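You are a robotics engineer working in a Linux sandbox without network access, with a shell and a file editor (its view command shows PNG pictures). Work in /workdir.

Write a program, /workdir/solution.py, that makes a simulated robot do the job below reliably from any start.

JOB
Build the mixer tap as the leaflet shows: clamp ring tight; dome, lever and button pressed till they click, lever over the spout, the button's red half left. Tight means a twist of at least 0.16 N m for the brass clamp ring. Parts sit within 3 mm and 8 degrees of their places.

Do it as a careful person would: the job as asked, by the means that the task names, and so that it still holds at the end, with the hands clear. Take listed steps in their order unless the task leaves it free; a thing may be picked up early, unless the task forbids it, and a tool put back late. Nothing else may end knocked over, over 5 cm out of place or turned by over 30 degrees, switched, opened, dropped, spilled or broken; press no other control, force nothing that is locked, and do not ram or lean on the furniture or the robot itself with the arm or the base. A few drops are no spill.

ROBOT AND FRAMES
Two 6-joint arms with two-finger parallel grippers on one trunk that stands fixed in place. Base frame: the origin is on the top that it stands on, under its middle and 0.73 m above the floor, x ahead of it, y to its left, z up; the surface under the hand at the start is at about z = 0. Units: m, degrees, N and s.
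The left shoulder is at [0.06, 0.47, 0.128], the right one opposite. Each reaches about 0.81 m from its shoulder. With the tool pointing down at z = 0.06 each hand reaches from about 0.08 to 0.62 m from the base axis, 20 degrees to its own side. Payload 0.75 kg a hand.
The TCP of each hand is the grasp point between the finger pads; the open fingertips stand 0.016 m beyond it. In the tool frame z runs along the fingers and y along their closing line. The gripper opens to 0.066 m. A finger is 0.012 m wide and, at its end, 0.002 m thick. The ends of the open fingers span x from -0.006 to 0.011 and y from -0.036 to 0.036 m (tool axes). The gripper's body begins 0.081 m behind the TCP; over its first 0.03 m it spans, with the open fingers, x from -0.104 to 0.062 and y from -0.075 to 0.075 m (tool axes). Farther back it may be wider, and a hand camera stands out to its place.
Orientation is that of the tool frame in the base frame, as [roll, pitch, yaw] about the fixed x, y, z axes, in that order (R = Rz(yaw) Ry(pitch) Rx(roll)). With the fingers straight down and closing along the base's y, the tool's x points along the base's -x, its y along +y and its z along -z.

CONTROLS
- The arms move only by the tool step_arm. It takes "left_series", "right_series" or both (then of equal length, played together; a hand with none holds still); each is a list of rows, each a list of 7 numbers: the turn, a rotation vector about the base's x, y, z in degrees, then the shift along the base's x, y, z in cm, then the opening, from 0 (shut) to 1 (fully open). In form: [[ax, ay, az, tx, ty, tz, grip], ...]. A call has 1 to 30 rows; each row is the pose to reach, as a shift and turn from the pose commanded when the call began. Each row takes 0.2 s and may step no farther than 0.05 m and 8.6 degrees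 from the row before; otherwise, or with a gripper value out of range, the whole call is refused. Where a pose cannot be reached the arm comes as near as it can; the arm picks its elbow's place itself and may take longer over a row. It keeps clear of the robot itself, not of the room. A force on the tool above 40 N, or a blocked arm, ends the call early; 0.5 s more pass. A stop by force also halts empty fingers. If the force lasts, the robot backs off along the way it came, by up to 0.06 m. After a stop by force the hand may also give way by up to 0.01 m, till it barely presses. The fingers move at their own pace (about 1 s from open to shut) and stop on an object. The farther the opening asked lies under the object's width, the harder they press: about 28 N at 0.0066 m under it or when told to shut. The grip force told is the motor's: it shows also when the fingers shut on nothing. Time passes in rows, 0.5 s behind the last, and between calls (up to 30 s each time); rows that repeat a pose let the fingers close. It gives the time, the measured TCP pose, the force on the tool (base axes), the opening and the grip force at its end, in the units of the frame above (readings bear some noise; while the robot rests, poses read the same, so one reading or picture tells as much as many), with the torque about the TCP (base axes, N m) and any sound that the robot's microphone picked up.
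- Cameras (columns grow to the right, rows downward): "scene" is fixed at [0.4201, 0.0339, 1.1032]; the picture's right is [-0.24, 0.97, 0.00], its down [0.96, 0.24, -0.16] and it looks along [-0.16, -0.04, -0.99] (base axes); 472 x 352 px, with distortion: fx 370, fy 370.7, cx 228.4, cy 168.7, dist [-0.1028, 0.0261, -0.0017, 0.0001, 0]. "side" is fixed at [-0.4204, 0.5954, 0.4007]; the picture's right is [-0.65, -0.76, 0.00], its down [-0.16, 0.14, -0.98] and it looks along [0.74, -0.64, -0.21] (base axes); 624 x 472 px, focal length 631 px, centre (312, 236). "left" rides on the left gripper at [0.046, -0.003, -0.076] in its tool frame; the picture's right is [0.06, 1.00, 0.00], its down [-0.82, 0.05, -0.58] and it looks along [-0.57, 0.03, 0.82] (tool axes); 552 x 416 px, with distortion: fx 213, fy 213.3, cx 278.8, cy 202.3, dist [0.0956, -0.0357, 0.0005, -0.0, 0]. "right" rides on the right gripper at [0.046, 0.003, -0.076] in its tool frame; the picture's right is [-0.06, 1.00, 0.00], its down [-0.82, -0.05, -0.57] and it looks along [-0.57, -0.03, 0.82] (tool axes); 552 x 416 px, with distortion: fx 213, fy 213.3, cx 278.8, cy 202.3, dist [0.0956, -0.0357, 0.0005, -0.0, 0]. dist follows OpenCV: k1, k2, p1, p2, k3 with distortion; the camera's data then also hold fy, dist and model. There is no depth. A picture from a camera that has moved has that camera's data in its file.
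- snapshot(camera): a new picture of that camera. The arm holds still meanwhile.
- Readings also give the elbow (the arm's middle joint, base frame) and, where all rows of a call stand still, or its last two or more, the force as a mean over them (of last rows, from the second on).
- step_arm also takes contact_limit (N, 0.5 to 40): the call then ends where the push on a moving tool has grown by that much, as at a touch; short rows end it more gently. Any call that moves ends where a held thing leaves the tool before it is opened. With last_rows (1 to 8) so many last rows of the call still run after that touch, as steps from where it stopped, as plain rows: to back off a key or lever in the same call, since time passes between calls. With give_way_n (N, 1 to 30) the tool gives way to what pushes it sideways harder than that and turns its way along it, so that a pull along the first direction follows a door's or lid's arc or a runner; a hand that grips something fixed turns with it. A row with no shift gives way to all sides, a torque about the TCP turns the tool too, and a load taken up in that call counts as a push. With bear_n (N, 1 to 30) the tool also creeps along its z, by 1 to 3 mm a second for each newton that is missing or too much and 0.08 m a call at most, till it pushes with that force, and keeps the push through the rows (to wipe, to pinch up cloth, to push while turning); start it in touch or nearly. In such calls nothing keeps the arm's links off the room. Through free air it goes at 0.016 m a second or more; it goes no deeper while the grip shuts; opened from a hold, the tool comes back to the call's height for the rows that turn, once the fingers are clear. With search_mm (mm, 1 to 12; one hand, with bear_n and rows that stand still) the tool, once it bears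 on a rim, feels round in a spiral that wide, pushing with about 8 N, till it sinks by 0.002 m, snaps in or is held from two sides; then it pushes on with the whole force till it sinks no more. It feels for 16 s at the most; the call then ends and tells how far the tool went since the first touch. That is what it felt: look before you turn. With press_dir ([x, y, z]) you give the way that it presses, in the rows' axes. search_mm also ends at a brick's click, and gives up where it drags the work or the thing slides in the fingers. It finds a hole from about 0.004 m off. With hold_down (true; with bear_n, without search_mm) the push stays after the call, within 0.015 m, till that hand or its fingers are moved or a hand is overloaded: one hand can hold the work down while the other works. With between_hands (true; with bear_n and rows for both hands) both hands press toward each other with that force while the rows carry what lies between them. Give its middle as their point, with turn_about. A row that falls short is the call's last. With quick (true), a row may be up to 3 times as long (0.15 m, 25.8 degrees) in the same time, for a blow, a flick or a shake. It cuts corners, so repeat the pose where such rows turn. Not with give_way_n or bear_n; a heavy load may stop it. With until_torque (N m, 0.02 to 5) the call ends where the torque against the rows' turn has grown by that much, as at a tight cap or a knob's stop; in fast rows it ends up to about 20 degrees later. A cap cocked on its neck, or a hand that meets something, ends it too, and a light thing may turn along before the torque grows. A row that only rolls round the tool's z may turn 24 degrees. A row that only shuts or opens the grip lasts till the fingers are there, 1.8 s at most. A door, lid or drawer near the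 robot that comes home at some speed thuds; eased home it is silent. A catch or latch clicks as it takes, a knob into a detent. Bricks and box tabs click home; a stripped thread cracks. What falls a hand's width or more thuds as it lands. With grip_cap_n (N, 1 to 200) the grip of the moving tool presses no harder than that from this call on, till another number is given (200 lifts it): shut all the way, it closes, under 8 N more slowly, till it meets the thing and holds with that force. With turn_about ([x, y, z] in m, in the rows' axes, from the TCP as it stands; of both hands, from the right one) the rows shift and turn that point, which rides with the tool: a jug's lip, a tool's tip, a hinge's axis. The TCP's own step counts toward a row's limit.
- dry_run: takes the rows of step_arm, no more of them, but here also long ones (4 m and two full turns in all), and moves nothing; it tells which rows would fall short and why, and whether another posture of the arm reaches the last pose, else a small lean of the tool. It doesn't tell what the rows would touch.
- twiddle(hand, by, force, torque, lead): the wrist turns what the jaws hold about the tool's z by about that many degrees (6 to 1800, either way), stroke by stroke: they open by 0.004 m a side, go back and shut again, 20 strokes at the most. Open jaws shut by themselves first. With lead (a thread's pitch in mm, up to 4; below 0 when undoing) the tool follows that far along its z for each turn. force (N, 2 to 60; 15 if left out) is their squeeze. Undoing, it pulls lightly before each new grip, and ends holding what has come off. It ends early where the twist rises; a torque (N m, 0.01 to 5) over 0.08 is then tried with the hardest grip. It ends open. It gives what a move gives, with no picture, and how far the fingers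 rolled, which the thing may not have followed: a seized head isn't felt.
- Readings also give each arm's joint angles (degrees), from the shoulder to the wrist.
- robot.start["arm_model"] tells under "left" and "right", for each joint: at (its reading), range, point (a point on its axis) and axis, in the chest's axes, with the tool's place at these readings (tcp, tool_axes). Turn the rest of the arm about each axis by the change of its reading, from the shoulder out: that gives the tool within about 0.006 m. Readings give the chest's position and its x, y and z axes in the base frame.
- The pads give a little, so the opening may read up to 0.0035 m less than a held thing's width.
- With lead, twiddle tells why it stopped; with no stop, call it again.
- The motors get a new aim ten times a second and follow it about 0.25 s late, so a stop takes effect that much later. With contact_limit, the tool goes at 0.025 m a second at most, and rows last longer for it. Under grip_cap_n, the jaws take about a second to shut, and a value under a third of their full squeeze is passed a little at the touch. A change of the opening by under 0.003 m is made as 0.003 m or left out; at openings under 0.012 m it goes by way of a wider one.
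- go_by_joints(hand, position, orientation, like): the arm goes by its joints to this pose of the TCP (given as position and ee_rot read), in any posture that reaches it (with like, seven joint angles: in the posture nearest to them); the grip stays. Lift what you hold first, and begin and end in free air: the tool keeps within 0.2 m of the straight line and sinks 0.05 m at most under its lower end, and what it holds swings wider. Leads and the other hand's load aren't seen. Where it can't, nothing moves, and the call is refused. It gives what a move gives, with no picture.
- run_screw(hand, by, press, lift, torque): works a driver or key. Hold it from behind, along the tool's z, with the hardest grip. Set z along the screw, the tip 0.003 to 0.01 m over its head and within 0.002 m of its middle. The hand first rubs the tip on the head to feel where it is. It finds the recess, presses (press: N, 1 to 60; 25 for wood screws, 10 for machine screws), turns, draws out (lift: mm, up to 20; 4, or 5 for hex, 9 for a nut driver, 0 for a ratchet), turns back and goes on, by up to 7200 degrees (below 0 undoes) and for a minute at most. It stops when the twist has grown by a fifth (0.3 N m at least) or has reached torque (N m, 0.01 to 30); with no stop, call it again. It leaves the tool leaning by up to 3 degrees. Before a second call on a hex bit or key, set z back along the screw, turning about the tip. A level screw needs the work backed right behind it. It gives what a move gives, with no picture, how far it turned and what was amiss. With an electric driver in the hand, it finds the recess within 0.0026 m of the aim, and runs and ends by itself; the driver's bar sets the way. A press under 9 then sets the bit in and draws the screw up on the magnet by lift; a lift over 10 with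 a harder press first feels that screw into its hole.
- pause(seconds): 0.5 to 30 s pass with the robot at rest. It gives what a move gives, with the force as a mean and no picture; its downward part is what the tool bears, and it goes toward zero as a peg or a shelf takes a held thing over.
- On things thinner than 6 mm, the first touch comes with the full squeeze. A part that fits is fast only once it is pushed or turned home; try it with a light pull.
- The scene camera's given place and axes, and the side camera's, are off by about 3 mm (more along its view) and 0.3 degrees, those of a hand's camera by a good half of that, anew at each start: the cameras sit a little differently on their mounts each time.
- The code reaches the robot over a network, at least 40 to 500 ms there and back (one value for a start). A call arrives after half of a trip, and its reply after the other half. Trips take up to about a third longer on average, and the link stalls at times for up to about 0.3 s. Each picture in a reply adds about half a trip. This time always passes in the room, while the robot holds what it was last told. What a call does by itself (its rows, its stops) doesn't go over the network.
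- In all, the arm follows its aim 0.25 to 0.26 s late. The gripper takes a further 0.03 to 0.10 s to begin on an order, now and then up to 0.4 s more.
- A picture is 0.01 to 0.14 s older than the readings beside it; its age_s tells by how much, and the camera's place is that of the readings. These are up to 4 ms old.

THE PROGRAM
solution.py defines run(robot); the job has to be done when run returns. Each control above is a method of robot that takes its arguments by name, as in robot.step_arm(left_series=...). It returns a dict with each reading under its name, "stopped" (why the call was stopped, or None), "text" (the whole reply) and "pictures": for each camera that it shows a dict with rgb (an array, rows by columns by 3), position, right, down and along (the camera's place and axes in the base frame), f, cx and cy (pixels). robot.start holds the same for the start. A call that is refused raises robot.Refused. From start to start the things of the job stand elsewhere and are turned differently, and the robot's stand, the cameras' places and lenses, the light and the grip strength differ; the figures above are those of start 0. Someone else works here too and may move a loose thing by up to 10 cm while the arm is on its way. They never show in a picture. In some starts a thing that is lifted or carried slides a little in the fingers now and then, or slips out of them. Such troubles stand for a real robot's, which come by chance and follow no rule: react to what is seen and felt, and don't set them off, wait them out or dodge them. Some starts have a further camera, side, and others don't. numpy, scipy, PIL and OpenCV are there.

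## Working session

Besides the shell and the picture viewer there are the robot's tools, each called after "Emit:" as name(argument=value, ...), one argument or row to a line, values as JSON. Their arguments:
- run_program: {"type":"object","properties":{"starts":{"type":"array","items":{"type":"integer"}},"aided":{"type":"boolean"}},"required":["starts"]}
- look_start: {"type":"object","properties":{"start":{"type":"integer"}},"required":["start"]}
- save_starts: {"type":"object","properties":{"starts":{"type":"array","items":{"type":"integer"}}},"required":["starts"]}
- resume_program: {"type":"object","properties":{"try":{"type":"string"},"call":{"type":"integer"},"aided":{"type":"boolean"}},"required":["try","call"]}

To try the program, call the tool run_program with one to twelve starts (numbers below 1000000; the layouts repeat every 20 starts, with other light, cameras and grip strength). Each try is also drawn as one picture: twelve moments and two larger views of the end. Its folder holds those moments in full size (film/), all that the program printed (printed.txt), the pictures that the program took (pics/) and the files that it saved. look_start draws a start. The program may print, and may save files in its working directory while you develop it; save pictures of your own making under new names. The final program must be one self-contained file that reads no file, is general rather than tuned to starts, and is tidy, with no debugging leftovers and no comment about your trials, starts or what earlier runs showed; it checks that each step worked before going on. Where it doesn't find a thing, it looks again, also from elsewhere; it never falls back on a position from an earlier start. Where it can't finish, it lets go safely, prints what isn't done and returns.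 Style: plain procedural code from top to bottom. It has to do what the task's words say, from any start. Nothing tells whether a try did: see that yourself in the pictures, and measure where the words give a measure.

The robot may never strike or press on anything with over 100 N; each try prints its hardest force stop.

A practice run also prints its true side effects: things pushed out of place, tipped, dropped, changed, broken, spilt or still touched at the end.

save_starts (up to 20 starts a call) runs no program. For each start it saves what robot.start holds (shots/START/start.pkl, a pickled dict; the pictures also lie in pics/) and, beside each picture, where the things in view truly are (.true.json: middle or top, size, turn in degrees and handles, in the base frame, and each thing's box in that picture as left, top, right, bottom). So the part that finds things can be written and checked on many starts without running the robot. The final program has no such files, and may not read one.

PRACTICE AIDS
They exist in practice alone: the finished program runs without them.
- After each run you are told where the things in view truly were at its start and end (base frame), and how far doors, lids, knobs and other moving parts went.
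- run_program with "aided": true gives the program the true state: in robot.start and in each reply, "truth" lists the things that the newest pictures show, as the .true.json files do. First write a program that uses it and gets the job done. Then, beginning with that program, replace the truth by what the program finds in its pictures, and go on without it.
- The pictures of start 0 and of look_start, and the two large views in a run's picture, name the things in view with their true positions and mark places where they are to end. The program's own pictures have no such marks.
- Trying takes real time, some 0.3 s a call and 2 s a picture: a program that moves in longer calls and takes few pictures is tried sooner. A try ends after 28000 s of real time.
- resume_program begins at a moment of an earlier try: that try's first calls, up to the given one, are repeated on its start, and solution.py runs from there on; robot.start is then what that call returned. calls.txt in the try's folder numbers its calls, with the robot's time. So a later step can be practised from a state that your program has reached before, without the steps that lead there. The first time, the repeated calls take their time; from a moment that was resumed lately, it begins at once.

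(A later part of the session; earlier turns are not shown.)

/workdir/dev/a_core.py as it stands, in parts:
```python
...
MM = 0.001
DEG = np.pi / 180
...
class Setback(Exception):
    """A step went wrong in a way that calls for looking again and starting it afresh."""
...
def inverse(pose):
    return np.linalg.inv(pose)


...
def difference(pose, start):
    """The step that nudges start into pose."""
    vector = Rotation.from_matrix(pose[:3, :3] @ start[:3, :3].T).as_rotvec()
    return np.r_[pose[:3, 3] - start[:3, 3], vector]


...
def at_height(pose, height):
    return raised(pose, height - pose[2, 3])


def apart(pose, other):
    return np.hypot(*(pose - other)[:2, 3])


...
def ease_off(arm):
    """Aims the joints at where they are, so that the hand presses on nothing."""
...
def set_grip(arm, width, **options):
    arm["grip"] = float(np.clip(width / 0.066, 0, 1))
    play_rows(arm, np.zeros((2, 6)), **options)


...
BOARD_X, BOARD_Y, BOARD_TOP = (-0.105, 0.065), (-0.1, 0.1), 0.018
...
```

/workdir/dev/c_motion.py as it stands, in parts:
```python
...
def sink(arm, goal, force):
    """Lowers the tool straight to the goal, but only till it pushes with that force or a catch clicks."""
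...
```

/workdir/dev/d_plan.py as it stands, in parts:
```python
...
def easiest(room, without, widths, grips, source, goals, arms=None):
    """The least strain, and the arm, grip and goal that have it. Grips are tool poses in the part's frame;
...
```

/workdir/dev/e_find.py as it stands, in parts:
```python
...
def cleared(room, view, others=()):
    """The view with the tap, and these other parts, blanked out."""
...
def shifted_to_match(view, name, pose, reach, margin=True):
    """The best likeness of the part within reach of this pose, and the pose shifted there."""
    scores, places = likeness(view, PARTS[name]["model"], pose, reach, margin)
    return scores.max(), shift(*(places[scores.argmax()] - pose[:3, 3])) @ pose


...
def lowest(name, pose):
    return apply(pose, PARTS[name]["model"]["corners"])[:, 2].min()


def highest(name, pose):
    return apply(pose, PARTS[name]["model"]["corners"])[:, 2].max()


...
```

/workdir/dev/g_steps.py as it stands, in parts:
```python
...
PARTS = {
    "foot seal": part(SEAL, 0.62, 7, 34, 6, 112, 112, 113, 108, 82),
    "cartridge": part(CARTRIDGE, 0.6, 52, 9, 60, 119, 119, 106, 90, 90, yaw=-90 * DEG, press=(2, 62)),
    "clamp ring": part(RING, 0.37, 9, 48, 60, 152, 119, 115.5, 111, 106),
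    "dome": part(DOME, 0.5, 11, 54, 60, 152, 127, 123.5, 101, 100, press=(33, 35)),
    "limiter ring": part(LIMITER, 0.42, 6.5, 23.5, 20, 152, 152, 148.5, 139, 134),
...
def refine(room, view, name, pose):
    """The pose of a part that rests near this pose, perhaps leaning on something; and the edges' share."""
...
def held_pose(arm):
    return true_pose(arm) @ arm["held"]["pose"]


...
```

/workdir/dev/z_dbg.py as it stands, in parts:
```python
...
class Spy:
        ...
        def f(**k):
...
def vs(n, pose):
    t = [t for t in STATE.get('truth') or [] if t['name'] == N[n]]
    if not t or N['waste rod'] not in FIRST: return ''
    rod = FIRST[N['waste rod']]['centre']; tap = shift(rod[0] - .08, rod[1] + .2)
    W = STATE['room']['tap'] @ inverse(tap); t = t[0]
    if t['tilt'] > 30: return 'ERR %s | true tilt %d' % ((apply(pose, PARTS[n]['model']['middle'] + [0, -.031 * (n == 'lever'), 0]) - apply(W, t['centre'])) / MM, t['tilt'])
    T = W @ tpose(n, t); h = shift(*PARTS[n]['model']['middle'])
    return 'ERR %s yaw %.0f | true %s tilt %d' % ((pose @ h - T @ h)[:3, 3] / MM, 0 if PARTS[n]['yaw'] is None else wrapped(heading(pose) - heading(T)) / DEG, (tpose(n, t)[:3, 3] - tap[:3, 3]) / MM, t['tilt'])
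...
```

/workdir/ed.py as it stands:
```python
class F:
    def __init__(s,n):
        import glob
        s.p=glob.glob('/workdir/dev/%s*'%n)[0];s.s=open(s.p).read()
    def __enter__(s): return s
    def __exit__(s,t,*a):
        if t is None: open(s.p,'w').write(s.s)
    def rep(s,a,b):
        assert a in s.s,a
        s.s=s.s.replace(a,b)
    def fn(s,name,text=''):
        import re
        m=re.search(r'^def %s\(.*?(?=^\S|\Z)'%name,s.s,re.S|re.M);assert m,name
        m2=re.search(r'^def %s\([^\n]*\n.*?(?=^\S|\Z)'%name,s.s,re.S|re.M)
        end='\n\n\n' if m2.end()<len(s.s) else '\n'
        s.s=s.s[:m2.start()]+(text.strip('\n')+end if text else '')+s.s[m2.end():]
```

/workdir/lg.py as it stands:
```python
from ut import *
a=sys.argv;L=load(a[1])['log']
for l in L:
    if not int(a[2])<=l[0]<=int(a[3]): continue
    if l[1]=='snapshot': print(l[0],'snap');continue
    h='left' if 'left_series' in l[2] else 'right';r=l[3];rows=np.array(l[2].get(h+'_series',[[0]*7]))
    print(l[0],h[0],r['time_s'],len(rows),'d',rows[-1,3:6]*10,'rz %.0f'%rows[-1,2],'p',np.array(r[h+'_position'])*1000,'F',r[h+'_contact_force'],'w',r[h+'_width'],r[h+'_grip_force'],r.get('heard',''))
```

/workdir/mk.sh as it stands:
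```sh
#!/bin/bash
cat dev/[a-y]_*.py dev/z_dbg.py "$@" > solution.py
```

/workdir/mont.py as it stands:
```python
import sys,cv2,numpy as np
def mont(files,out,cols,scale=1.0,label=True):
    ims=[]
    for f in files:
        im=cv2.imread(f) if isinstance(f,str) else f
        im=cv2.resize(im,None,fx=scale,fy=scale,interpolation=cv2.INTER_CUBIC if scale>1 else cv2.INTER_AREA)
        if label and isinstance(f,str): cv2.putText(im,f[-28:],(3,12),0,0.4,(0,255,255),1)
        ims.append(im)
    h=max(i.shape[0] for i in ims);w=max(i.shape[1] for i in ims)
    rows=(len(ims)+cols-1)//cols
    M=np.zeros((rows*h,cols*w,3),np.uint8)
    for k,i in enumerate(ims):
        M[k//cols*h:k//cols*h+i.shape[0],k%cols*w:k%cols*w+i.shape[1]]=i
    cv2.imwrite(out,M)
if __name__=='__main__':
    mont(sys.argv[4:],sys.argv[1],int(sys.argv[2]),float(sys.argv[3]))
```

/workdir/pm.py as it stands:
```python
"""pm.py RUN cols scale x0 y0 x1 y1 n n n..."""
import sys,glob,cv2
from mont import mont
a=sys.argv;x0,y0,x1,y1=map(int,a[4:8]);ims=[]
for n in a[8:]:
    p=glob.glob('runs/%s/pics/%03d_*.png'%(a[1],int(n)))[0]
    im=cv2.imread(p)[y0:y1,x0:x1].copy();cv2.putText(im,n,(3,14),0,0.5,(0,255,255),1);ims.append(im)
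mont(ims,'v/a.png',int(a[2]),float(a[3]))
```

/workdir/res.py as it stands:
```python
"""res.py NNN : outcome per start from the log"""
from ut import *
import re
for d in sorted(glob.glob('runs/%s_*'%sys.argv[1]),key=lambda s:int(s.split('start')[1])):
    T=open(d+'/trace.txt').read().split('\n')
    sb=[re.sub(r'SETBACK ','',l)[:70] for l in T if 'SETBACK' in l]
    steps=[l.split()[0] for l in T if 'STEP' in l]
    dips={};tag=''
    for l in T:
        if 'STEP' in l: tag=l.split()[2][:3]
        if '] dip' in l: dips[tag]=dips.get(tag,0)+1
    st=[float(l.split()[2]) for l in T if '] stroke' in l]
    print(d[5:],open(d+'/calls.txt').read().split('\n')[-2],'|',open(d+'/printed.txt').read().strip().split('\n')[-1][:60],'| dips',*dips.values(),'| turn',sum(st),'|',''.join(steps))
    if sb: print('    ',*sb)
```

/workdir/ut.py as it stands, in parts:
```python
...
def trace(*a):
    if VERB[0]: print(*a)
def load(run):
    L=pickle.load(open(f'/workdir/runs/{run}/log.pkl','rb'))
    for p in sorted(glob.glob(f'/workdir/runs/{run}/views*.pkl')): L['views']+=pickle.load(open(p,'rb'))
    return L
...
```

View /workdir/v/a.png

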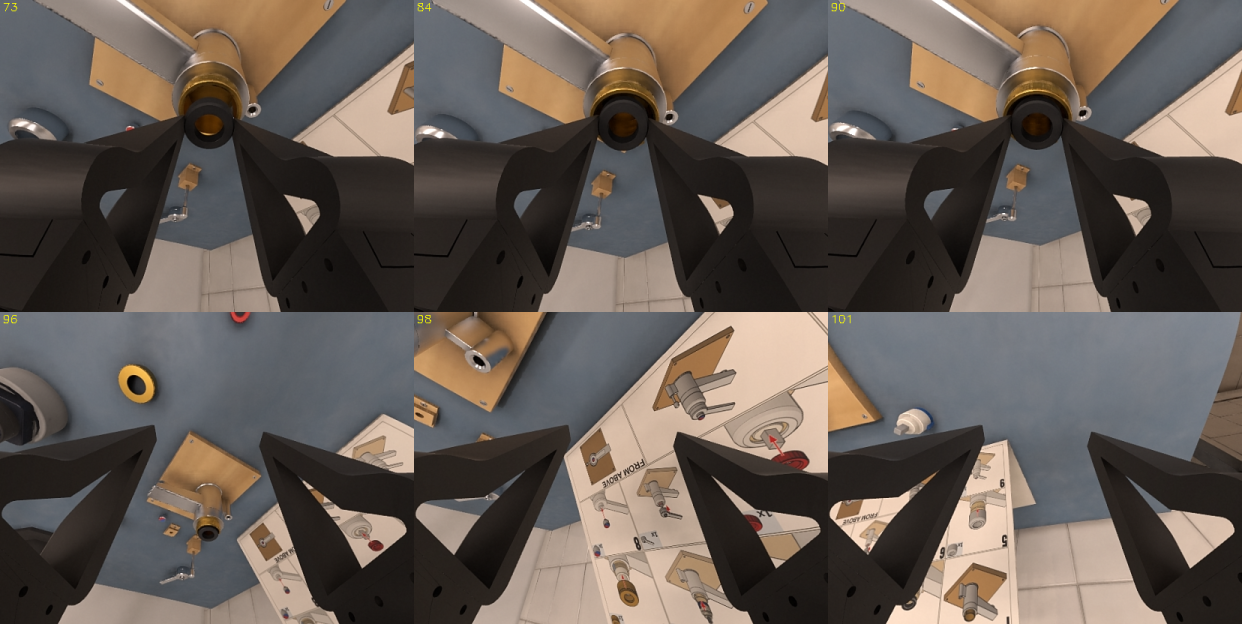

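```bash
cd /workdir && cat /tmp/o1.txt; cat > t27.py <<'E'
from ut import *
for d in sorted(glob.glob('runs/%s_*'%sys.argv[1])):
    L=pickle.load(open(d+'/log.pkl','rb'))
    if 'cartridge' not in L['rooms']: continue
    c1=L['rooms']['cartridge'][0];G=[x for x in L['log'] if x[0]<=c1]
    S=[x for x in G if x[1]=='snapshot'];a,b=S[-2],S[-1];h=a[2]['camera']
    z=lambda x:[(round(t['centre'][2]*1000-4),t['tilt']) for t in x[3]['truth'] if 'seal' in t['name']]
    T=[l for l in open(d+'/trace.txt') if '] dip' in l and int(l.split()[0][1:-1])<=c1][-1].split()[2:]
    print(d[5:],T,z(a),z(b),'w',*['%.1f'%(x[3][h+'_width']*1000) for x in G if a[0]<=x[0]<a[0]+5])
E
python3 t27.py '03[357]'
```

```text
Traceback (most recent call last):
  File "/workdir/t27.py", line 9, in <module>
    print(d[5:],T,z(a),z(b),'w',*['%.1f'%(x[3][h+'_width']*1000) for x in G if a[0]<=x[0]<a[0]+5])
                                          ~~~~^^^^^^^^^^^^
KeyError: 'left_width'
```

```bash
cd /workdir && sed -i 's/if a\[0\]<=x\[0\]<a\[0\]+5/if a[0]<x[0]<a[0]+5 and x[1]=="step_arm"/' t27.py; python3 t27.py '03[357]'
```

```text
033_start124 ['0.1071', '-0.7'] [(110, 4)] [(110, 4)] w 31.3 45.1 45.4 66.0
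033_start126 ['0.109', '4.9'] [(109, 3)] [(109, 2)] w 28.9 30.0 44.9 65.9
033_start135 ['0.1107', '6.6'] [(109, 2)] [(110, 2)] w 29.8 31.9 44.6 65.7
033_start141 ['0.1092', '5.4'] [(109, 6)] [(107, 13)] w 30.0 30.5 45.0 66.0
033_start147 ['0.1095', '4.2'] [(110, 1)] [(110, 1)] w 29.8 31.2 31.2 65.8
033_start148 ['0.1104', '5.2'] [(110, 0)] [(110, 2)] w 29.8 29.8 31.4 44.8
033_start149 ['0.1083', '-0.5'] [(112, 3)] [(106, 25)] w 30.8 44.5 44.9 65.8
033_start151 ['0.1111', '7.5'] [(112, 2)] [(110, 2)] w 31.5 45.1 45.4 65.9
033_start152 ['0.1097', '6.8'] [(110, 1)] [(110, 1)] w 29.7 31.5 44.8 65.8
033_start154 ['0.1105', '5.0'] [(110, 1)] [(110, 1)] w 29.8 31.3 44.9 65.9
033_start156 ['0.1105', '4.1'] [(111, 1)] [(108, 10)] w 30.1 45.1 45.1 66.0
033_start157 ['0.1085', '4.7'] [(110, 3)] [(108, 12)] w 31.2 44.8 45.2 66.0
035_start160 ['0.1126', '5.2'] [(112, 1)] [(109, 1)] w 30.0 44.6 44.9 66.0
035_start163 ['0.1101', '4.3'] [(110, 2)] [(110, 2)] w 31.3 32.1 45.2 66.0
035_start166 ['0.1127', '4.6'] [(111, 0)] [(107, 18)] w 30.8 44.4 44.7 65.6
035_start168 ['0.1113', '5.4'] [(109, 2)] [(109, 2)] w 29.7 31.3 44.8 65.6
035_start169 ['0.1091', '5.2'] [(111, 1)] [(109, 4)] w 30.0 44.7 45.0 66.0
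035_start170 ['0.1119', '5.2'] [(111, 178)] [(107, 164)] w 29.7 43.2 44.9 66.0
035_start171 ['0.1103', '4.2'] [(110, 2)] [(110, 2)] w 29.9 44.9 44.9 66.0
035_start173 ['0.1126', '4.2'] [(110, 1)] [(110, 2)] w 29.6 30.7 44.5 65.6
035_start175 ['0.1097', '5.3'] [(110, 2)] [(110, 3)] w 30.4 31.2 44.8 65.6
035_start178 ['0.109', '4.7'] [(109, 1)] [(109, 1)] w 29.9 44.9 44.9 65.9
035_start179 ['0.1097', '4.3'] [(110, 1)] [(110, 1)] w 29.4 31.2 45.4 66.0
035_start189 ['0.1093', '4.9'] [(112, 2)] [(107, 14)] w 30.1 44.9 45.3 66.0
037_start222 ['0.1107', '4.1'] [(110, 1)] [(110, 1)] w 29.6 45.6 45.6 65.6
037_start223 ['0.11', '5.9'] [(111, 3)] [(110, 3)] w 31.1 45.1 45.1 66.0
037_start225 ['0.1054', '2.1'] [(108, 14)] [(106, 17)] w 30.4 31.5 44.4 65.5
```

```bash
cd /workdir && grep -n "dip\|STEP cart" runs/033_start147/trace.txt | head -3; c=$(grep "] dip" runs/033_start147/trace.txt | head -1 | sed 's/\[\([0-9]*\)\].*/\1/'); python3 lg.py 033_start147 $((c-3)) $((c+6)); grep plan runs/033_start147/trace.txt | sed -n 2,4p; c=$(grep "] dip" runs/033_start148/trace.txt | head -1 | sed 's/\[\([0-9]*\)\].*/\1/'); python3 lg.py 033_start148 $((c-1)) $((c+6)); python3 pm.py 036_start223 3 2 180 60 380 240 74 81 86; cat /tmp/o1.txt
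```

```text
29:[75] dip 0.1095 4.2
33:[80] STEP cartridge
48:[135] dip 0.1089 -0.1
72 l 149.6 2 d [ 0. -0. -2.] rz -0 p [340.6   4.1 125.8] F [0.3, -0.2, 1.3] w 0.0298 5.0 
73 l 150.6 1 d [ 0.  -0.  -1.1] rz 0 p [340.5   4.  125.3] F [-1.9, 2.6, 1.8] w 0.0298 5.3 
74 l 151.9 2 d [ 0.  -0.  -2.1] rz -0 p [340.5   4.1 125.2] F [-1.2, 2.5, 4.2] w 0.0298 5.1 
75 snap
76 l 153.9 3 d [ 0.8 -0.9  9.3] rz 0 p [340.5   4.1 125. ] F [0.0, -0.1, 2.9] w 0.0298 5.4 
77 l 159.9 2 d [0. 0. 0.] rz 0 p [340.1   3.8 125.1] F [-1.3, 3.4, 4.3] w 0.0312 0.1 
78 l 161.4 3 d [-0.1  0.1 29.6] rz 0 p [340.3   3.1 126.1] F [3.2, -6.2, -30.5] w 0.0312 0.1 
79 l 162.9 2 d [-4.   8.4 20.1] rz -1 p [337.5   9.9 166.3] F [1.8, -3.7, -0.3] w 0.0658 0.0 
80 snap
81 l 166.9 12 d [-89.8 221.3 -23.8] rz 15 p [249.2 229.1 156.5] F [1.3, -2.7, 0.3] w 0.0658 0.0 
[33] plan right 0.42 lean 18.0 yaws None 75.0
[35] plan right 0.1276 lean 10.0 yaws None 60.3
[35] plan left 1.24 lean 10.0 yaws 0.328 -59.7
66 l 125.4 1 d [ 0.  -0.  -1.7] rz -0 p [338.1  95.8 125.1] F [1.0, -0.4, 5.2] w 0.0298 5.3 
67 snap
68 l 127.0 3 d [-1.3 -0.4  4.2] rz -0 p [338.1  95.8 125. ] F [0.7, -0.6, 7.0] w 0.0298 5.5 
69 l 128.3 3 d [1.1 0.2 8.2] rz -0 p [338.   95.8 125. ] F [1.0, -1.9, -0.3] w 0.0298 5.4 
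70 l 134.2 2 d [0. 0. 0.] rz 0 p [337.5  95.3 125.4] F [0.7, -1.5, 1.1] w 0.0314 0.1 
71 l 135.4 3 d [-0.1  0.  29.9] rz -0 p [338.3  96.3 146.5] F [-0.7, 0.1, -1.1] w 0.0448 0.1 
72 l 136.7 2 d [ 0.8 -0.   1.9] rz 1 p [339.6  95.4 154.2] F [2.7, -3.5, 0.6] w 0.0657 0.1 
73 snap
033_start135 362 limiter ring (np.False_, 15, 'ERR [-0.8  0.9  5. ] yaw 0 | true [  0.  -1. 134.] tilt 1') [0.285, 0.099, 0.139]
033_start141 67 foot seal (np.True_, 1, 'ERR [-1.5  0.7  3.3] yaw 0 | true [  1.  -0. 107.] tilt 13') [0.386, 0.05, 0.111]
033_start149 78 foot seal (np.True_, 0, 'ERR [-0.4 -1.8  0.5] yaw 0 | true [  0.   2. 106.] tilt 25') [0.235, 0.002, 0.11]
033_start156 69 foot seal (np.True_, 0, 'ERR [-0.6  0.8  2.1] yaw 0 | true [  1.   0. 108.] tilt 10') [0.336, 0.0, 0.112]
033_start156 468 button (np.False_, 1, 'ERR [-0.1 -0.3 -1. ] yaw 0 | true [  0.   1. 161.] tilt 0') [0.335, 0.001, 0.168]
033_start157 156 foot seal (np.True_, 0, 'ERR [ 0.5 -0.2 -0.5] yaw 0 | true [  0.    1.  107.5] tilt 12') [0.335, 0.001, 0.112]
033_start157 506 button (np.False_, 0, 'ERR [ 0.5  1.  -1.4] yaw 0 | true [  0.  -1. 161.] tilt 0') [0.335, -0.001, 0.168]
035_start163 411 button (np.False_, 0, 'ERR [ 0.5  0.4 -0.4] yaw -0 | true [  0.  -0. 161.] tilt 0') [0.185, 0.05, 0.168]
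035_start166 68 foot seal (np.True_, 0, 'ERR [-0.6  0.8  1.7] yaw 0 | true [  1.  -1. 107.] tilt 18') [0.186, 0.049, 0.111]
035_start166 436 button (np.False_, 0, 'ERR [-0.3 -0.5 -0.2] yaw -0 | true [  0.   1. 161.] tilt 0') [0.185, 0.051, 0.168]
035_start170 96 foot seal (np.True_, 0, 'ERR [ 0.1 -0.3 -1.6] | true tilt 164') [0.185, -0.049, 0.111]
035_start175 469 button (np.False_, 0, 'ERR [-0.2 -0.5  0.7] yaw 1 | true [  0.   0. 161.] tilt 0') [0.285, 0.1, 0.168]
035_start189 78 foot seal (np.True_, 0, 'ERR [-0.4  0.1  0.4] yaw 0 | true [  0.    1.  107.5] tilt 14') [0.235, 0.001, 0.111]
```

View /workdir/v/a.png

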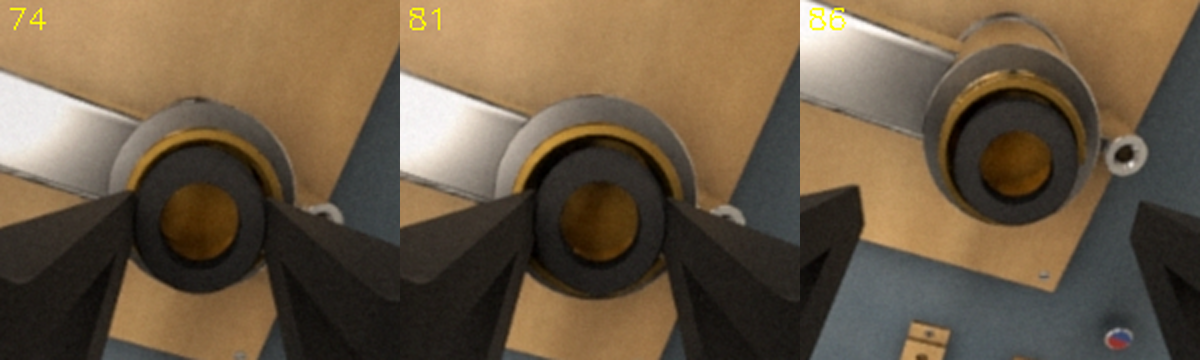

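```bash
cd /workdir && cat > /tmp/e1.py <<'E'
from ed import F
with F('c_') as f:
    f.rep('''    """Lowers the tool straight to the goal, but only till it pushes with that force or a catch clicks."""''',
'''    """Lowers the tool straight to the goal, but only till it pushes with that force or a catch clicks.
    False if the wrist buckles sideways instead."""''')
    f.rep('''        if now[2, 3] < goal[2, 3] + 1 * MM or arm["push"] > force or arm["clicks"] > clicks or load > force + 15:
            break
''','''        pressed = arm["push"] > force or load > force + 15 or arm["clicks"] > clicks
        buckled = load > 0 and apart(now, goal) > 7 * MM
        if now[2, 3] < goal[2, 3] + 1 * MM or pressed or buckled:
            break
''')
    f.rep('''            load += 3
    ease_off(arm)
''','''            load += 3
    ease_off(arm)
    return not buckled
''')
with F('g_') as f:
    f.rep('''        if name == "cartridge":
            sink(arm, at_height(aim, spec["seat"] - 0.004) @ inverse(held["pose"]), 28)
''','''        straight = name != "cartridge" or sink(arm, at_height(aim, spec["seat"] - 0.004) @ inverse(held["pose"]), 28)
''')
    f.rep('''        if held_pose(arm)[2, 3] < spec["inside"]:''','''        if straight and held_pose(arm)[2, 3] < spec["inside"]:''')
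    f.rep('''highest(name, pose) + 0.032)), 0.012)
''','''highest(name, pose) + 0.032)), 0.012)
    if arm["width"] < width:   # the fingertips have wedged themselves in the bore's mouth
        set_grip(arm, width)
''')
    f.fn('sight_part','''
def sight_part(room, view, name, before):
    """The part's pose in a close view, where it was seen at this pose a moment ago."""
    score, shifted = shifted_to_match(cleared(room, view), name, before, 0.012)
    loose, shown = lowest(name, before) < 2 * BOARD_TOP, score > 0.7 * PARTS[name]["sure"]
    pose, share = refine(room, view, name, before)
    moved = refine(room, view, name, shifted)
    if loose and shown and moved[1] > share + 0.04:
        pose, share = moved
    trace("sight", score, share, vs(name, pose))
    if loose and not shown and share < 0.5 or np.linalg.norm(difference(pose, before)[3:]) > 30 * DEG:
        raise Setback("it has moved")
    return pose
''')
    f.rep('''        set_grip(arm, 0.066)
        if twist > 0.26:''','''        set_grip(arm, 0.066)
        room["times"]["clamp ring", "turned"] += 1
        if twist > 0.26:''')
    f.rep('''    return twist > 0.26
''','''    return twist > 0.26 and room["times"]["clamp ring", "turned"] >= 4
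''')
    f.rep('''"""Turns the clamp ring clockwise, stroke by stroke; True once it is tight."""''','''"""Turns the clamp ring clockwise, stroke by stroke; True once it is tight. A ring that binds in
    the first strokes may only be cocked, and does not count as tight yet."""''')
E
PYTHONPATH=. python3 /tmp/e1.py; cat x2.py; cat x4.py
```

```text
def main(robot):
    tap = np.eye(4)
    arms = [new_arm(robot, name, tap) for name in ("left", "right")]
    room = {"robot": robot, "tap": tap, "arms": arms, "fixtures": robot_blocks(arms), "stands": [], "places": {},
            "done": [], "looks": [], "found": [], "times": Counter(), "scene offset": np.eye(4)}
    trace("room", room)
    rng = np.random.default_rng(int(np.asarray(robot.start['pictures']['scene']['rgb']).sum()))
    survey(room)
    for name in WHICH:
        trace("STEP", name); spec = PARTS[name]; dropped = troubled = False; story = []; c0 = STATE['calls']
        for _ in range(8):
            try:
                if troubled: recover(room)
                troubled = False
                pose = locate(room, name)
                story.append('%d/%d' % (round(tilt(pose) / DEG), TRUTH[N[name]]['tilt']))
                if not dropped and tilt(pose) < FALLEN:
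                    if name == 'cartridge': pose = room['places'][name] = find_lug(room, pose)
                    arm, grip, _ = plan(room, name, spec['width'] + 0.02, grips_for(name, spec['pad'], spec['width'], LEANS), (pose, .05), [(pose, .05)])
                    take(room, arm, name, grip, spec['width'], spec['width'] + 0.02); held = arm['held']['pose']
                    ang = rng.uniform(60, 85) if name not in ('cartridge', 'waste rod') else 25
                    rest = turn([0, ang * DEG, 0]) if name == 'lever' else turn(held[1, :3] * ang * DEG)
                    h = rng.uniform(.04, .08)
                    goal = plan(room, None, .066, [inverse(held)], None, [(raised(p, h), 0) for r in (rest, inverse(rest)) for p, _ in free_places(room, name, r, 6)], [arm])[2]
                    travel(room, arm, goal @ inverse(held)); set_grip(arm, .066); set_grip(arm, 0); dropped = True
                    raise Setback('drop')
                if tilt(pose) < FALLEN: story.append('OK'); break
                if name == 'waste rod':
                    bring(room, name); p = sight_on_tap(room, name); story.append(str(TRUTH[N[name]]['centre']))
                    if p is not None: story.append('OK'); break
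                else: set_upright(room, name)
            except (Setback, robot.Refused) as e:
                trace('SETBACK', name, e); troubled = True; story.append(str(e)[:30])
        print(name, STATE['calls'] - c0, story)
WHICH = ['button', 'waste rod', 'cartridge', 'limiter ring', 'dome', 'lever', 'clamp ring']
def main(robot):
    tap = np.eye(4)
    arms = [new_arm(robot, name, tap) for name in ("left", "right")]
    room = {"robot": robot, "tap": tap, "arms": arms, "fixtures": robot_blocks(arms), "stands": [], "places": {},
            "done": [], "looks": [], "found": [], "times": Counter(), "scene offset": np.eye(4)}
    trace("room", room)
    survey(room)
    for n in ("dome", "lever", "button"): room["fixtures"] += outline_blocks(PARTS[n]["model"], seat_of(room, n))
    trace("STEP", "waste rod")
    print(fit(room, "waste rod"), TRUTH[N["waste rod"]]["centre"])
```

```bash
cd /workdir && cat >> x2.py <<'E'
def plan(*q):
    least, *best = easiest(*q)
    if least == np.inf: raise Setback("no plan")
    return best
E
./mk.sh
```

```text
(no output)
```

Emit:
run_program(
  starts=[230,231,232,233,234,235,236,237,238,239,242,243],
  aided=true,
)

```text
start 230: the program ran to its end; ended at 674 s after 493 calls; force stops 0; side effects: none; picture: runs/038_start230/film.png
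truly, at the start (base frame, m): rubber foot seal middle [0.148, 0.315, 0.004], turned -132.0 degrees; tap cartridge middle [0.126, 0.175, 0.031], turned -129.0 degrees; red limiter ring middle [0.32, 0.217, 0.005], turned -135.0 degrees; pop-up waste rod middle [0.265, -0.25, 0.049], turned -90.0 degrees; brass clamp ring middle [0.311, 0.094, 0.01], turned 142.0 degrees; chrome dome middle [-0.119, -0.193, 0.018], turned 33.0 degrees; tap lever middle [0.22, -0.413, 0.015], turned -22.0 degrees; hot and cold button middle [0.052, -0.213, 0.007], turned -96.0 degrees; mixer tap leaflet middle [0.481, -0.02, 0.133], turned -94.0 degrees
truly, at the end (base frame, m): rubber foot seal middle [0.185, -0.049, 0.086], turned -30.0 degrees; tap cartridge middle [0.187, -0.049, 0.121], turned -91.0 degrees; red limiter ring middle [0.185, -0.049, 0.138], turned -18.0 degrees; pop-up waste rod middle [0.235, -0.049, 0.063], turned -135.0 degrees; brass clamp ring middle [0.185, -0.05, 0.116], turned 22.0 degrees; chrome dome middle [0.185, -0.05, 0.118], turned -13.0 degrees; tap lever middle [0.154, -0.049, 0.15], turned -91.0 degrees; hot and cold button middle [0.185, -0.049, 0.166], turned -90.0 degrees
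The tap is built.

start 231: the program ran to its end; ended at 603 s after 282 calls; force stops 0; side effects: none; picture: runs/038_start231/film.png
truly, at the start (base frame, m): rubber foot seal middle [0.301, 0.142, 0.004], turned -101.0 degrees; tap cartridge middle [0.223, 0.31, 0.031], turned -111.0 degrees; red limiter ring middle [0.171, 0.204, 0.005], turned 175.0 degrees; pop-up waste rod middle [0.265, -0.15, 0.049], turned -90.0 degrees; brass clamp ring middle [0.146, 0.348, 0.01], turned -113.0 degrees; chrome dome middle [-0.069, -0.101, 0.018], turned -88.0 degrees; tap lever middle [0.185, -0.248, 0.015], turned 127.0 degrees; hot and cold button middle [0.239, -0.06, 0.007], turned -156.0 degrees; mixer tap leaflet middle [0.434, 0.054, 0.133], turned -90.0 degrees
truly, at the end (base frame, m): rubber foot seal middle [0.184, 0.05, 0.087], turned 4.0 degrees; tap cartridge middle [0.187, 0.049, 0.122], turned -90.0 degrees; red limiter ring middle [0.171, 0.204, 0.005], turned 175.0 degrees; pop-up waste rod middle [0.265, -0.15, 0.049], turned -90.0 degrees; brass clamp ring middle [0.146, 0.348, 0.01], turned -113.0 degrees; chrome dome middle [-0.069, -0.101, 0.018], turned -88.0 degrees; tap lever middle [0.185, -0.248, 0.015], turned 127.0 degrees; hot and cold button middle [0.239, -0.06, 0.007], turned -156.0 degrees; mixer tap leaflet middle [0.434, 0.054, 0.133], turned -90.0 degrees
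clamp ring: out of reach
clamp ring: out of reach
clamp ring: out of reach
clamp ring: out of reach
clamp ring: it is nowhere to be seen
clamp ring: out of reach
clamp ring: out of reach
clamp ring: out of reach
clamp ring: out of reach
clamp ring: it is nowhere to be seen
Not done: clamp ring, dome, limiter ring, lever, button, waste rod

start 232: the program ran to its end; ended at 887 s after 495 calls; force stops 0; side effects: none; picture: runs/038_start232/film.png
truly, at the start (base frame, m): rubber foot seal middle [0.14, 0.31, 0.004], turned -37.0 degrees; tap cartridge middle [0.104, 0.171, 0.031], turned 163.0 degrees; red limiter ring middle [0.339, -0.05, 0.005], turned -127.0 degrees; pop-up waste rod middle [0.315, -0.2, 0.049], turned -90.0 degrees; brass clamp ring middle [0.215, 0.227, 0.01], turned 176.0 degrees; chrome dome middle [0.048, -0.184, 0.018], turned 79.0 degrees; tap lever middle [0.221, -0.41, 0.015], turned 19.0 degrees; hot and cold button middle [0.316, -0.23, 0.007], turned 8.0 degrees; mixer tap leaflet middle [0.519, 0.045, 0.133], turned -89.0 degrees
truly, at the end (base frame, m): rubber foot seal middle [0.234, 0.001, 0.086], turned -126.0 degrees; tap cartridge middle [0.236, 0.0, 0.121], turned -90.0 degrees; red limiter ring middle [0.234, 0.0, 0.138], turned -34.0 degrees; pop-up waste rod middle [0.285, 0.0, 0.063], turned -133.0 degrees; brass clamp ring middle [0.235, 0.0, 0.116], turned 55.0 degrees; chrome dome middle [0.235, 0.0, 0.118], turned 169.0 degrees; tap lever middle [0.204, -0.001, 0.15], turned -89.0 degrees; hot and cold button middle [0.235, 0.0, 0.166], turned -89.0 degrees
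The tap is built.

start 233: the program ran to its end; ended at 747 s after 524 calls; force stops 0; side effects: none; picture: runs/038_start233/film.png
truly, at the start (base frame, m): rubber foot seal middle [0.374, 0.374, 0.004], turned 131.0 degrees; tap cartridge middle [0.519, 0.362, 0.031], turned 46.0 degrees; red limiter ring middle [0.171, 0.11, 0.005], turned -132.0 degrees; pop-up waste rod middle [0.465, -0.15, 0.049], turned -90.0 degrees; brass clamp ring middle [0.351, 0.229, 0.01], turned 93.0 degrees; chrome dome middle [0.227, -0.046, 0.018], turned 13.0 degrees; tap lever middle [0.467, -0.294, 0.015], turned -77.0 degrees; hot and cold button middle [0.508, 0.012, 0.007], turned -163.0 degrees
truly, at the end (base frame, m): rubber foot seal middle [0.385, 0.05, 0.086], turned -4.0 degrees; tap cartridge middle [0.386, 0.051, 0.121], turned -91.0 degrees; red limiter ring middle [0.385, 0.051, 0.138], turned 119.0 degrees; pop-up waste rod middle [0.435, 0.05, 0.063], turned 52.0 degrees; brass clamp ring middle [0.385, 0.05, 0.116], turned -54.0 degrees; chrome dome middle [0.385, 0.05, 0.118], turned -33.0 degrees; tap lever middle [0.353, 0.051, 0.15], turned -90.0 degrees; hot and cold button middle [0.384, 0.051, 0.166], turned -84.0 degrees
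The tap is built.

start 234: the program ran to its end; ended at 849 s after 527 calls; force stops 0; side effects: none; picture: runs/038_start234/film.png
truly, at the start (base frame, m): rubber foot seal middle [0.498, -0.075, 0.004], turned 147.0 degrees; tap cartridge middle [0.242, 0.243, 0.031], turned 107.0 degrees; red limiter ring middle [0.172, -0.024, 0.005], turned -90.0 degrees; pop-up waste rod middle [0.465, -0.25, 0.049], turned -90.0 degrees; brass clamp ring middle [0.395, 0.358, 0.01], turned -75.0 degrees; chrome dome middle [0.22, -0.257, 0.018], turned 171.0 degrees; tap lever middle [0.396, -0.327, 0.015], turned 101.0 degrees; hot and cold button middle [0.318, -0.192, 0.007], turned 139.0 degrees; mixer tap leaflet middle [0.664, -0.015, 0.133], turned -93.0 degrees
truly, at the end (base frame, m): rubber foot seal middle [0.385, -0.05, 0.086], turned -168.0 degrees; tap cartridge middle [0.386, -0.05, 0.121], turned -93.0 degrees; red limiter ring middle [0.384, -0.051, 0.138], turned -162.0 degrees; pop-up waste rod middle [0.435, -0.05, 0.063], turned -102.0 degrees; brass clamp ring middle [0.385, -0.05, 0.116], turned -66.0 degrees; chrome dome middle [0.385, -0.05, 0.118], turned 8.0 degrees; tap lever middle [0.353, -0.051, 0.15], turned -88.0 degrees; hot and cold button middle [0.384, -0.05, 0.166], turned -89.0 degrees
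The tap is built.

start 235: the program ran to its end; ended at 816 s after 483 calls; force stops 0; side effects: none; picture: runs/038_start235/film.png
truly, at the start (base frame, m): rubber foot seal middle [0.128, 0.239, 0.004], turned 116.0 degrees; tap cartridge middle [0.048, 0.079, 0.031], turned -130.0 degrees; red limiter ring middle [0.137, 0.146, 0.005], turned 43.0 degrees; pop-up waste rod middle [0.365, -0.1, 0.049], turned -90.0 degrees; brass clamp ring middle [0.33, 0.295, 0.01], turned -44.0 degrees; chrome dome middle [0.187, -0.116, 0.018], turned -126.0 degrees; tap lever middle [0.295, -0.28, 0.015], turned -11.0 degrees; hot and cold button middle [0.332, -0.048, 0.007], turned 146.0 degrees; mixer tap leaflet middle [0.588, 0.137, 0.133], turned -91.0 degrees
truly, at the end (base frame, m): rubber foot seal middle [0.285, 0.1, 0.086], turned 161.0 degrees; tap cartridge middle [0.286, 0.1, 0.121], turned -91.0 degrees; red limiter ring middle [0.285, 0.099, 0.138], turned 133.0 degrees; pop-up waste rod middle [0.335, 0.1, 0.063], turned 158.0 degrees; brass clamp ring middle [0.285, 0.1, 0.116], turned -42.0 degrees; chrome dome middle [0.285, 0.1, 0.118], turned 100.0 degrees; tap lever middle [0.254, 0.099, 0.15], turned -89.0 degrees; hot and cold button middle [0.285, 0.1, 0.166], turned -86.0 degrees; mixer tap leaflet middle [0.588, 0.137, 0.133], turned -91.0 degrees
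The tap is built.

start 236: the program ran to its end; ended at 754 s after 522 calls; force stops 0; side effects: none; picture: runs/038_start236/film.png
truly, at the start (base frame, m): rubber foot seal middle [0.307, 0.216, 0.004], turned -44.0 degrees; tap cartridge middle [0.193, 0.236, 0.031], turned -116.0 degrees; red limiter ring middle [0.202, 0.361, 0.005], turned 41.0 degrees; pop-up waste rod middle [0.415, -0.2, 0.049], turned -90.0 degrees; brass clamp ring middle [0.378, 0.146, 0.01], turned -117.0 degrees; chrome dome middle [0.226, -0.21, 0.018], turned 90.0 degrees; tap lever middle [0.421, -0.341, 0.015], turned 81.0 degrees; hot and cold button middle [0.162, -0.07, 0.007], turned -133.0 degrees; mixer tap leaflet middle [0.588, 0.119, 0.133], turned -79.0 degrees
truly, at the end (base frame, m): rubber foot seal middle [0.335, 0.0, 0.086], turned 163.0 degrees; tap cartridge middle [0.336, 0.0, 0.121], turned -92.0 degrees; red limiter ring middle [0.334, 0.0, 0.138], turned -180.0 degrees; pop-up waste rod middle [0.385, 0.0, 0.063], turned 68.0 degrees; brass clamp ring middle [0.335, 0.0, 0.116], turned 108.0 degrees; chrome dome middle [0.335, 0.0, 0.118], turned -72.0 degrees; tap lever middle [0.303, -0.001, 0.15], turned -88.0 degrees; hot and cold button middle [0.334, 0.0, 0.166], turned -92.0 degrees; mixer tap leaflet middle [0.588, 0.119, 0.133], turned -79.0 degrees
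lever: it has moved
The tap is built.

start 237: the program ran to its end; ended at 930 s after 523 calls; force stops 0; side effects: none; picture: runs/038_start237/film.png
truly, at the start (base frame, m): rubber foot seal middle [0.314, 0.337, 0.004], turned 150.0 degrees; tap cartridge middle [0.434, 0.266, 0.031], turned 114.0 degrees; red limiter ring middle [0.175, 0.103, 0.005], turned 27.0 degrees; pop-up waste rod middle [0.415, -0.2, 0.049], turned -90.0 degrees; brass clamp ring middle [0.475, 0.046, 0.01], turned 155.0 degrees; chrome dome middle [0.219, -0.243, 0.018], turned -15.0 degrees; tap lever middle [0.433, -0.32, 0.015], turned 135.0 degrees; hot and cold button middle [0.45, -0.143, 0.007], turned 60.0 degrees; mixer tap leaflet middle [0.642, 0.005, 0.133], turned -89.0 degrees
truly, at the end (base frame, m): rubber foot seal middle [0.335, 0.0, 0.086], turned -89.0 degrees; tap cartridge middle [0.336, 0.0, 0.121], turned -93.0 degrees; red limiter ring middle [0.335, -0.001, 0.138], turned 88.0 degrees; pop-up waste rod middle [0.385, 0.0, 0.063], turned -85.0 degrees; brass clamp ring middle [0.335, 0.0, 0.116], turned 141.0 degrees; chrome dome middle [0.335, 0.0, 0.118], turned -176.0 degrees; tap lever middle [0.303, 0.0, 0.15], turned -89.0 degrees; hot and cold button middle [0.334, 0.0, 0.166], turned -89.0 degrees
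The tap is built.

start 238: the program ran to its end; ended at 1160 s after 825 calls; force stops 0; side effects: none; picture: runs/038_start238/film.png
truly, at the start (base frame, m): rubber foot seal middle [0.141, 0.238, 0.004], turned 142.0 degrees; tap cartridge middle [0.032, 0.248, 0.031], turned -85.0 degrees; red limiter ring middle [0.34, 0.213, 0.005], turned -137.0 degrees; pop-up waste rod middle [0.365, -0.15, 0.049], turned -90.0 degrees; brass clamp ring middle [0.233, 0.241, 0.01], turned 145.0 degrees; chrome dome middle [0.189, -0.089, 0.018], turned -100.0 degrees; tap lever middle [0.255, -0.227, 0.015], turned 106.0 degrees; hot and cold button middle [0.383, -0.09, 0.007], turned 73.0 degrees; mixer tap leaflet middle [0.556, 0.114, 0.133], turned -105.0 degrees
truly, at the end (base frame, m): rubber foot seal middle [0.285, 0.05, 0.086], turned 156.0 degrees; tap cartridge middle [0.286, 0.049, 0.121], turned -91.0 degrees; red limiter ring middle [0.285, 0.05, 0.138], turned 178.0 degrees; pop-up waste rod middle [0.335, 0.05, 0.063], turned 45.0 degrees; brass clamp ring middle [0.285, 0.05, 0.116], turned 85.0 degrees; chrome dome middle [0.285, 0.05, 0.118], turned -55.0 degrees; tap lever middle [0.254, 0.05, 0.15], turned -90.0 degrees; hot and cold button middle [0.285, 0.049, 0.166], turned -89.0 degrees; mixer tap leaflet middle [0.556, 0.114, 0.133], turned -105.0 degrees
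button: stopped in row 7 (left hand): the held thing left the tool; the commanded pose is now the measured one
button: stopped in row 1 (left hand): the held thing left the tool; the commanded pose is now the measured one
The tap is built.

start 239: the program ran to its end; ended at 715 s after 495 calls; force stops 0; side effects: none; picture: runs/038_start239/film.png
truly, at the start (base frame, m): rubber foot seal middle [0.404, 0.017, 0.004], turned 44.0 degrees; tap cartridge middle [0.169, 0.328, 0.031], turned -3.0 degrees; red limiter ring middle [0.426, 0.151, 0.005], turned -123.0 degrees; pop-up waste rod middle [0.365, -0.15, 0.049], turned -90.0 degrees; brass clamp ring middle [0.038, 0.284, 0.01], turned -166.0 degrees; chrome dome middle [0.118, -0.087, 0.018], turned 81.0 degrees; tap lever middle [0.356, -0.265, 0.015], turned -137.0 degrees; hot and cold button middle [0.238, -0.177, 0.007], turned -162.0 degrees; mixer tap leaflet middle [0.591, 0.083, 0.133], turned -91.0 degrees
truly, at the end (base frame, m): rubber foot seal middle [0.285, 0.049, 0.086], turned 143.0 degrees; tap cartridge middle [0.286, 0.05, 0.121], turned -95.0 degrees; red limiter ring middle [0.285, 0.05, 0.138], turned -168.0 degrees; pop-up waste rod middle [0.335, 0.049, 0.063], turned 38.0 degrees; brass clamp ring middle [0.285, 0.05, 0.116], turned 167.0 degrees; chrome dome middle [0.285, 0.05, 0.118], turned 110.0 degrees; tap lever middle [0.254, 0.05, 0.15], turned -89.0 degrees; hot and cold button middle [0.285, 0.05, 0.166], turned -90.0 degrees
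foot seal: it has moved
The tap is built.

start 242: the program ran to its end; ended at 773 s after 481 calls; force stops 1, the hardest at 40 N; side effects: none; picture: runs/038_start242/film.png
truly, at the start (base frame, m): rubber foot seal middle [0.091, 0.124, 0.004], turned 138.0 degrees; tap cartridge middle [0.286, 0.096, 0.031], turned -111.0 degrees; red limiter ring middle [0.223, 0.219, 0.005], turned 48.0 degrees; pop-up waste rod middle [0.265, -0.2, 0.049], turned -90.0 degrees; brass clamp ring middle [0.273, 0.329, 0.01], turned -174.0 degrees; chrome dome middle [0.084, -0.167, 0.018], turned 89.0 degrees; tap lever middle [0.228, -0.351, 0.015], turned -117.0 degrees; hot and cold button middle [0.252, -0.274, 0.007], turned 72.0 degrees; mixer tap leaflet middle [0.463, 0.075, 0.133], turned -99.0 degrees
truly, at the end (base frame, m): rubber foot seal middle [0.186, 0.0, 0.086], turned 154.0 degrees; tap cartridge middle [0.187, 0.0, 0.121], turned -92.0 degrees; red limiter ring middle [0.185, 0.001, 0.138], turned 19.0 degrees; pop-up waste rod middle [0.235, 0.0, 0.063], turned -136.0 degrees; brass clamp ring middle [0.185, 0.0, 0.116], turned 67.0 degrees; chrome dome middle [0.185, 0.0, 0.118], turned -16.0 degrees; tap lever middle [0.154, 0.002, 0.15], turned -93.0 degrees; hot and cold button middle [0.185, 0.0, 0.166], turned -93.0 degrees; mixer tap leaflet middle [0.463, 0.075, 0.133], turned -99.0 degrees
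lever: stopped in row 2 (right hand): the force on the tool passed its limit at 40 N (the readings are from after the stop); the commanded pose is now the measured one
The tap is built.

start 243: the program ran to its end; ended at 844 s after 533 calls; force stops 0; side effects: none; picture: runs/038_start243/film.png
truly, at the start (base frame, m): rubber foot seal middle [0.048, 0.216, 0.004], turned -167.0 degrees; tap cartridge middle [0.269, 0.312, 0.031], turned 130.0 degrees; red limiter ring middle [0.154, 0.335, 0.005], turned -111.0 degrees; pop-up waste rod middle [0.265, -0.15, 0.049], turned -90.0 degrees; brass clamp ring middle [0.249, 0.219, 0.01], turned -85.0 degrees; chrome dome middle [0.036, -0.102, 0.018], turned 96.0 degrees; tap lever middle [0.266, -0.228, 0.015], turned 109.0 degrees; hot and cold button middle [0.309, -0.075, 0.007], turned 85.0 degrees; mixer tap leaflet middle [0.451, 0.125, 0.133], turned -88.0 degrees
truly, at the end (base frame, m): rubber foot seal middle [0.186, 0.051, 0.086], turned -153.0 degrees; tap cartridge middle [0.186, 0.049, 0.121], turned -91.0 degrees; red limiter ring middle [0.185, 0.05, 0.138], turned -147.0 degrees; pop-up waste rod middle [0.235, 0.049, 0.063], turned 171.0 degrees; brass clamp ring middle [0.185, 0.05, 0.116], turned -85.0 degrees; chrome dome middle [0.185, 0.05, 0.118], turned 8.0 degrees; tap lever middle [0.154, 0.049, 0.15], turned -90.0 degrees; hot and cold button middle [0.185, 0.049, 0.166], turned -91.0 degrees; mixer tap leaflet middle [0.451, 0.125, 0.133], turned -88.0 degrees
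The tap is built.
```

```bash
cd /workdir && python3 res.py 038 | grep -v "^  " | cut -c1-200; sed -n '/STEP clamp/,$p' runs/038_start231/trace.txt | head -24 | cut -c1-330
```

```text
038_start230 493 674.3 s step_arm | The tap is built. | dips 1 2 2 2 1 1 1 1 | turn 1081.0 | [40][75][156][241][305][342][394][454]
038_start231 282 603.0 s step_arm | Not done: clamp ring, dome, limiter ring, lever, button, was | dips 1 1 | turn 0 | [34][66][121]
038_start232 495 887.2 s step_arm | The tap is built. | dips 1 1 1 1 2 1 1 1 | turn 1089.0 | [33][63][128][211][274][334][390][453]
038_start233 524 746.8 s step_arm | The tap is built. | dips 1 1 1 1 1 1 2 1 | turn 1096.0 | [34][71][121][194][265][295][381][472]
038_start234 527 848.9 s step_arm | The tap is built. | dips 1 1 1 1 2 1 1 1 | turn 1310.0 | [33][74][124][224][296][353][418][481]
038_start235 483 816.2 s step_arm | The tap is built. | dips 1 1 1 1 1 1 1 1 | turn 1080.0 | [34][64][117][195][257][295][377][433]
038_start236 522 754.3 s step_arm | The tap is built. | dips 1 1 1 1 1 1 2 2 | turn 1089.0 | [33][77][140][227][277][322][393][469]
038_start237 523 929.5 s step_arm | The tap is built. | dips 1 1 1 1 2 1 1 1 | turn 1081.0 | [33][70][114][194][258][365][419][477]
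038_start238 825 1159.4 s step_arm | The tap is built. | dips 1 1 2 1 1 1 8 10 | turn 1086.0 | [34][71][124][216][275][310][362][631]
038_start239 495 715.0 s step_arm | The tap is built. | dips 1 2 1 1 1 1 1 2 | turn 1090.0 | [34][87][163][237][302][333][387][442]
038_start242 481 773.2 s step_arm | The tap is built. | dips 1 1 1 1 1 1 1 1 | turn 1089.0 | [33][74][140][221][281][320][378][429]
038_start243 533 843.8 s step_arm | The tap is built. | dips 1 3 1 1 1 1 1 1 | turn 1086.0 | [34][70][188][263][319][366][416][476]
[121] STEP clamp ring
[121] plan left 0.268 lean 0.0 yaws None 150.0
[123] inspect clamp ring 0: 1.60 ERR [ 0.9  0.7 -0.1] yaw 0 | true [-39. 298.   0.] tilt 0
[123] plan left 0.919 lean 10.0 yaws -15.3 -30.3
[126] sight 0.777 0.943 ERR [ 0.2  0.8 -0.3] yaw 0 | true [-39. 298.   0.] tilt 0
[127]    >> step_arm  left hand out of reach, approached as far as the arm can: row 2 (row 2: the arm would meet the robot's body; short by 0.006 m and 0.0 degrees)
[127] SETBACK clamp ring out of reach
[129] plan left 0.608 lean 18.0 yaws None 60.0
[132] inspect clamp ring 0: 1.69 180: 1.12 90: 1.07 ERR [ 1.3  0.6 -0. ] yaw 0 | true [-39. 298.   0.] tilt 0
[132] plan left 0.883 lean 10.0 yaws -15.3 -30.3
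[135] sight 0.778 0.975 ERR [ 0.4  0.8 -0.2] yaw 0 | true [-39. 298.   0.] tilt 0
[136]    >> step_arm  left hand out of reach, approached as far as the arm can: row 3 (row 3: the arm would meet the robot's body; short by 0.013 m and 1.0 degrees)
[136] SETBACK clamp ring out of reach
[138] plan left 1.99 lean 35.0 yaws None -135.0
[141] inspect clamp ring 0: 1.67 180: 1.21 ERR [-1.3 -1.  -0. ] yaw 0 | true [-39. 298.   0.] tilt 0
[141] plan left 0.991 lean 10.0 yaws -15.3 -30.3
[144] sight 0.783 0.908 ERR [ 0.7  1.  -0.3] yaw 0 | true [-39. 298.   0.] tilt 0
[145]    >> step_arm  left hand out of reach, approached as far as the arm can: row 2 (row 2: the arm would meet the robot's body; short by 0.005 m and 0.0 degrees)
[145] SETBACK clamp ring out of reach
[147] noplan
[147] plan left 0.289 lean 0.0 yaws None 105.0
[150] inspect clamp ring 0: 1.70 180: 1.10 ERR [ 0.8  0.3 -0.1] yaw 0 | true [-39. 298.   0.] tilt 0
[150] plan left 0.907 lean 10.0 yaws -15.3 -30.3
[153] sight 0.776 0.889 ERR [ 0.2  1.  -0.3] yaw 0 | true [-39. 298.   0.] tilt 0
```

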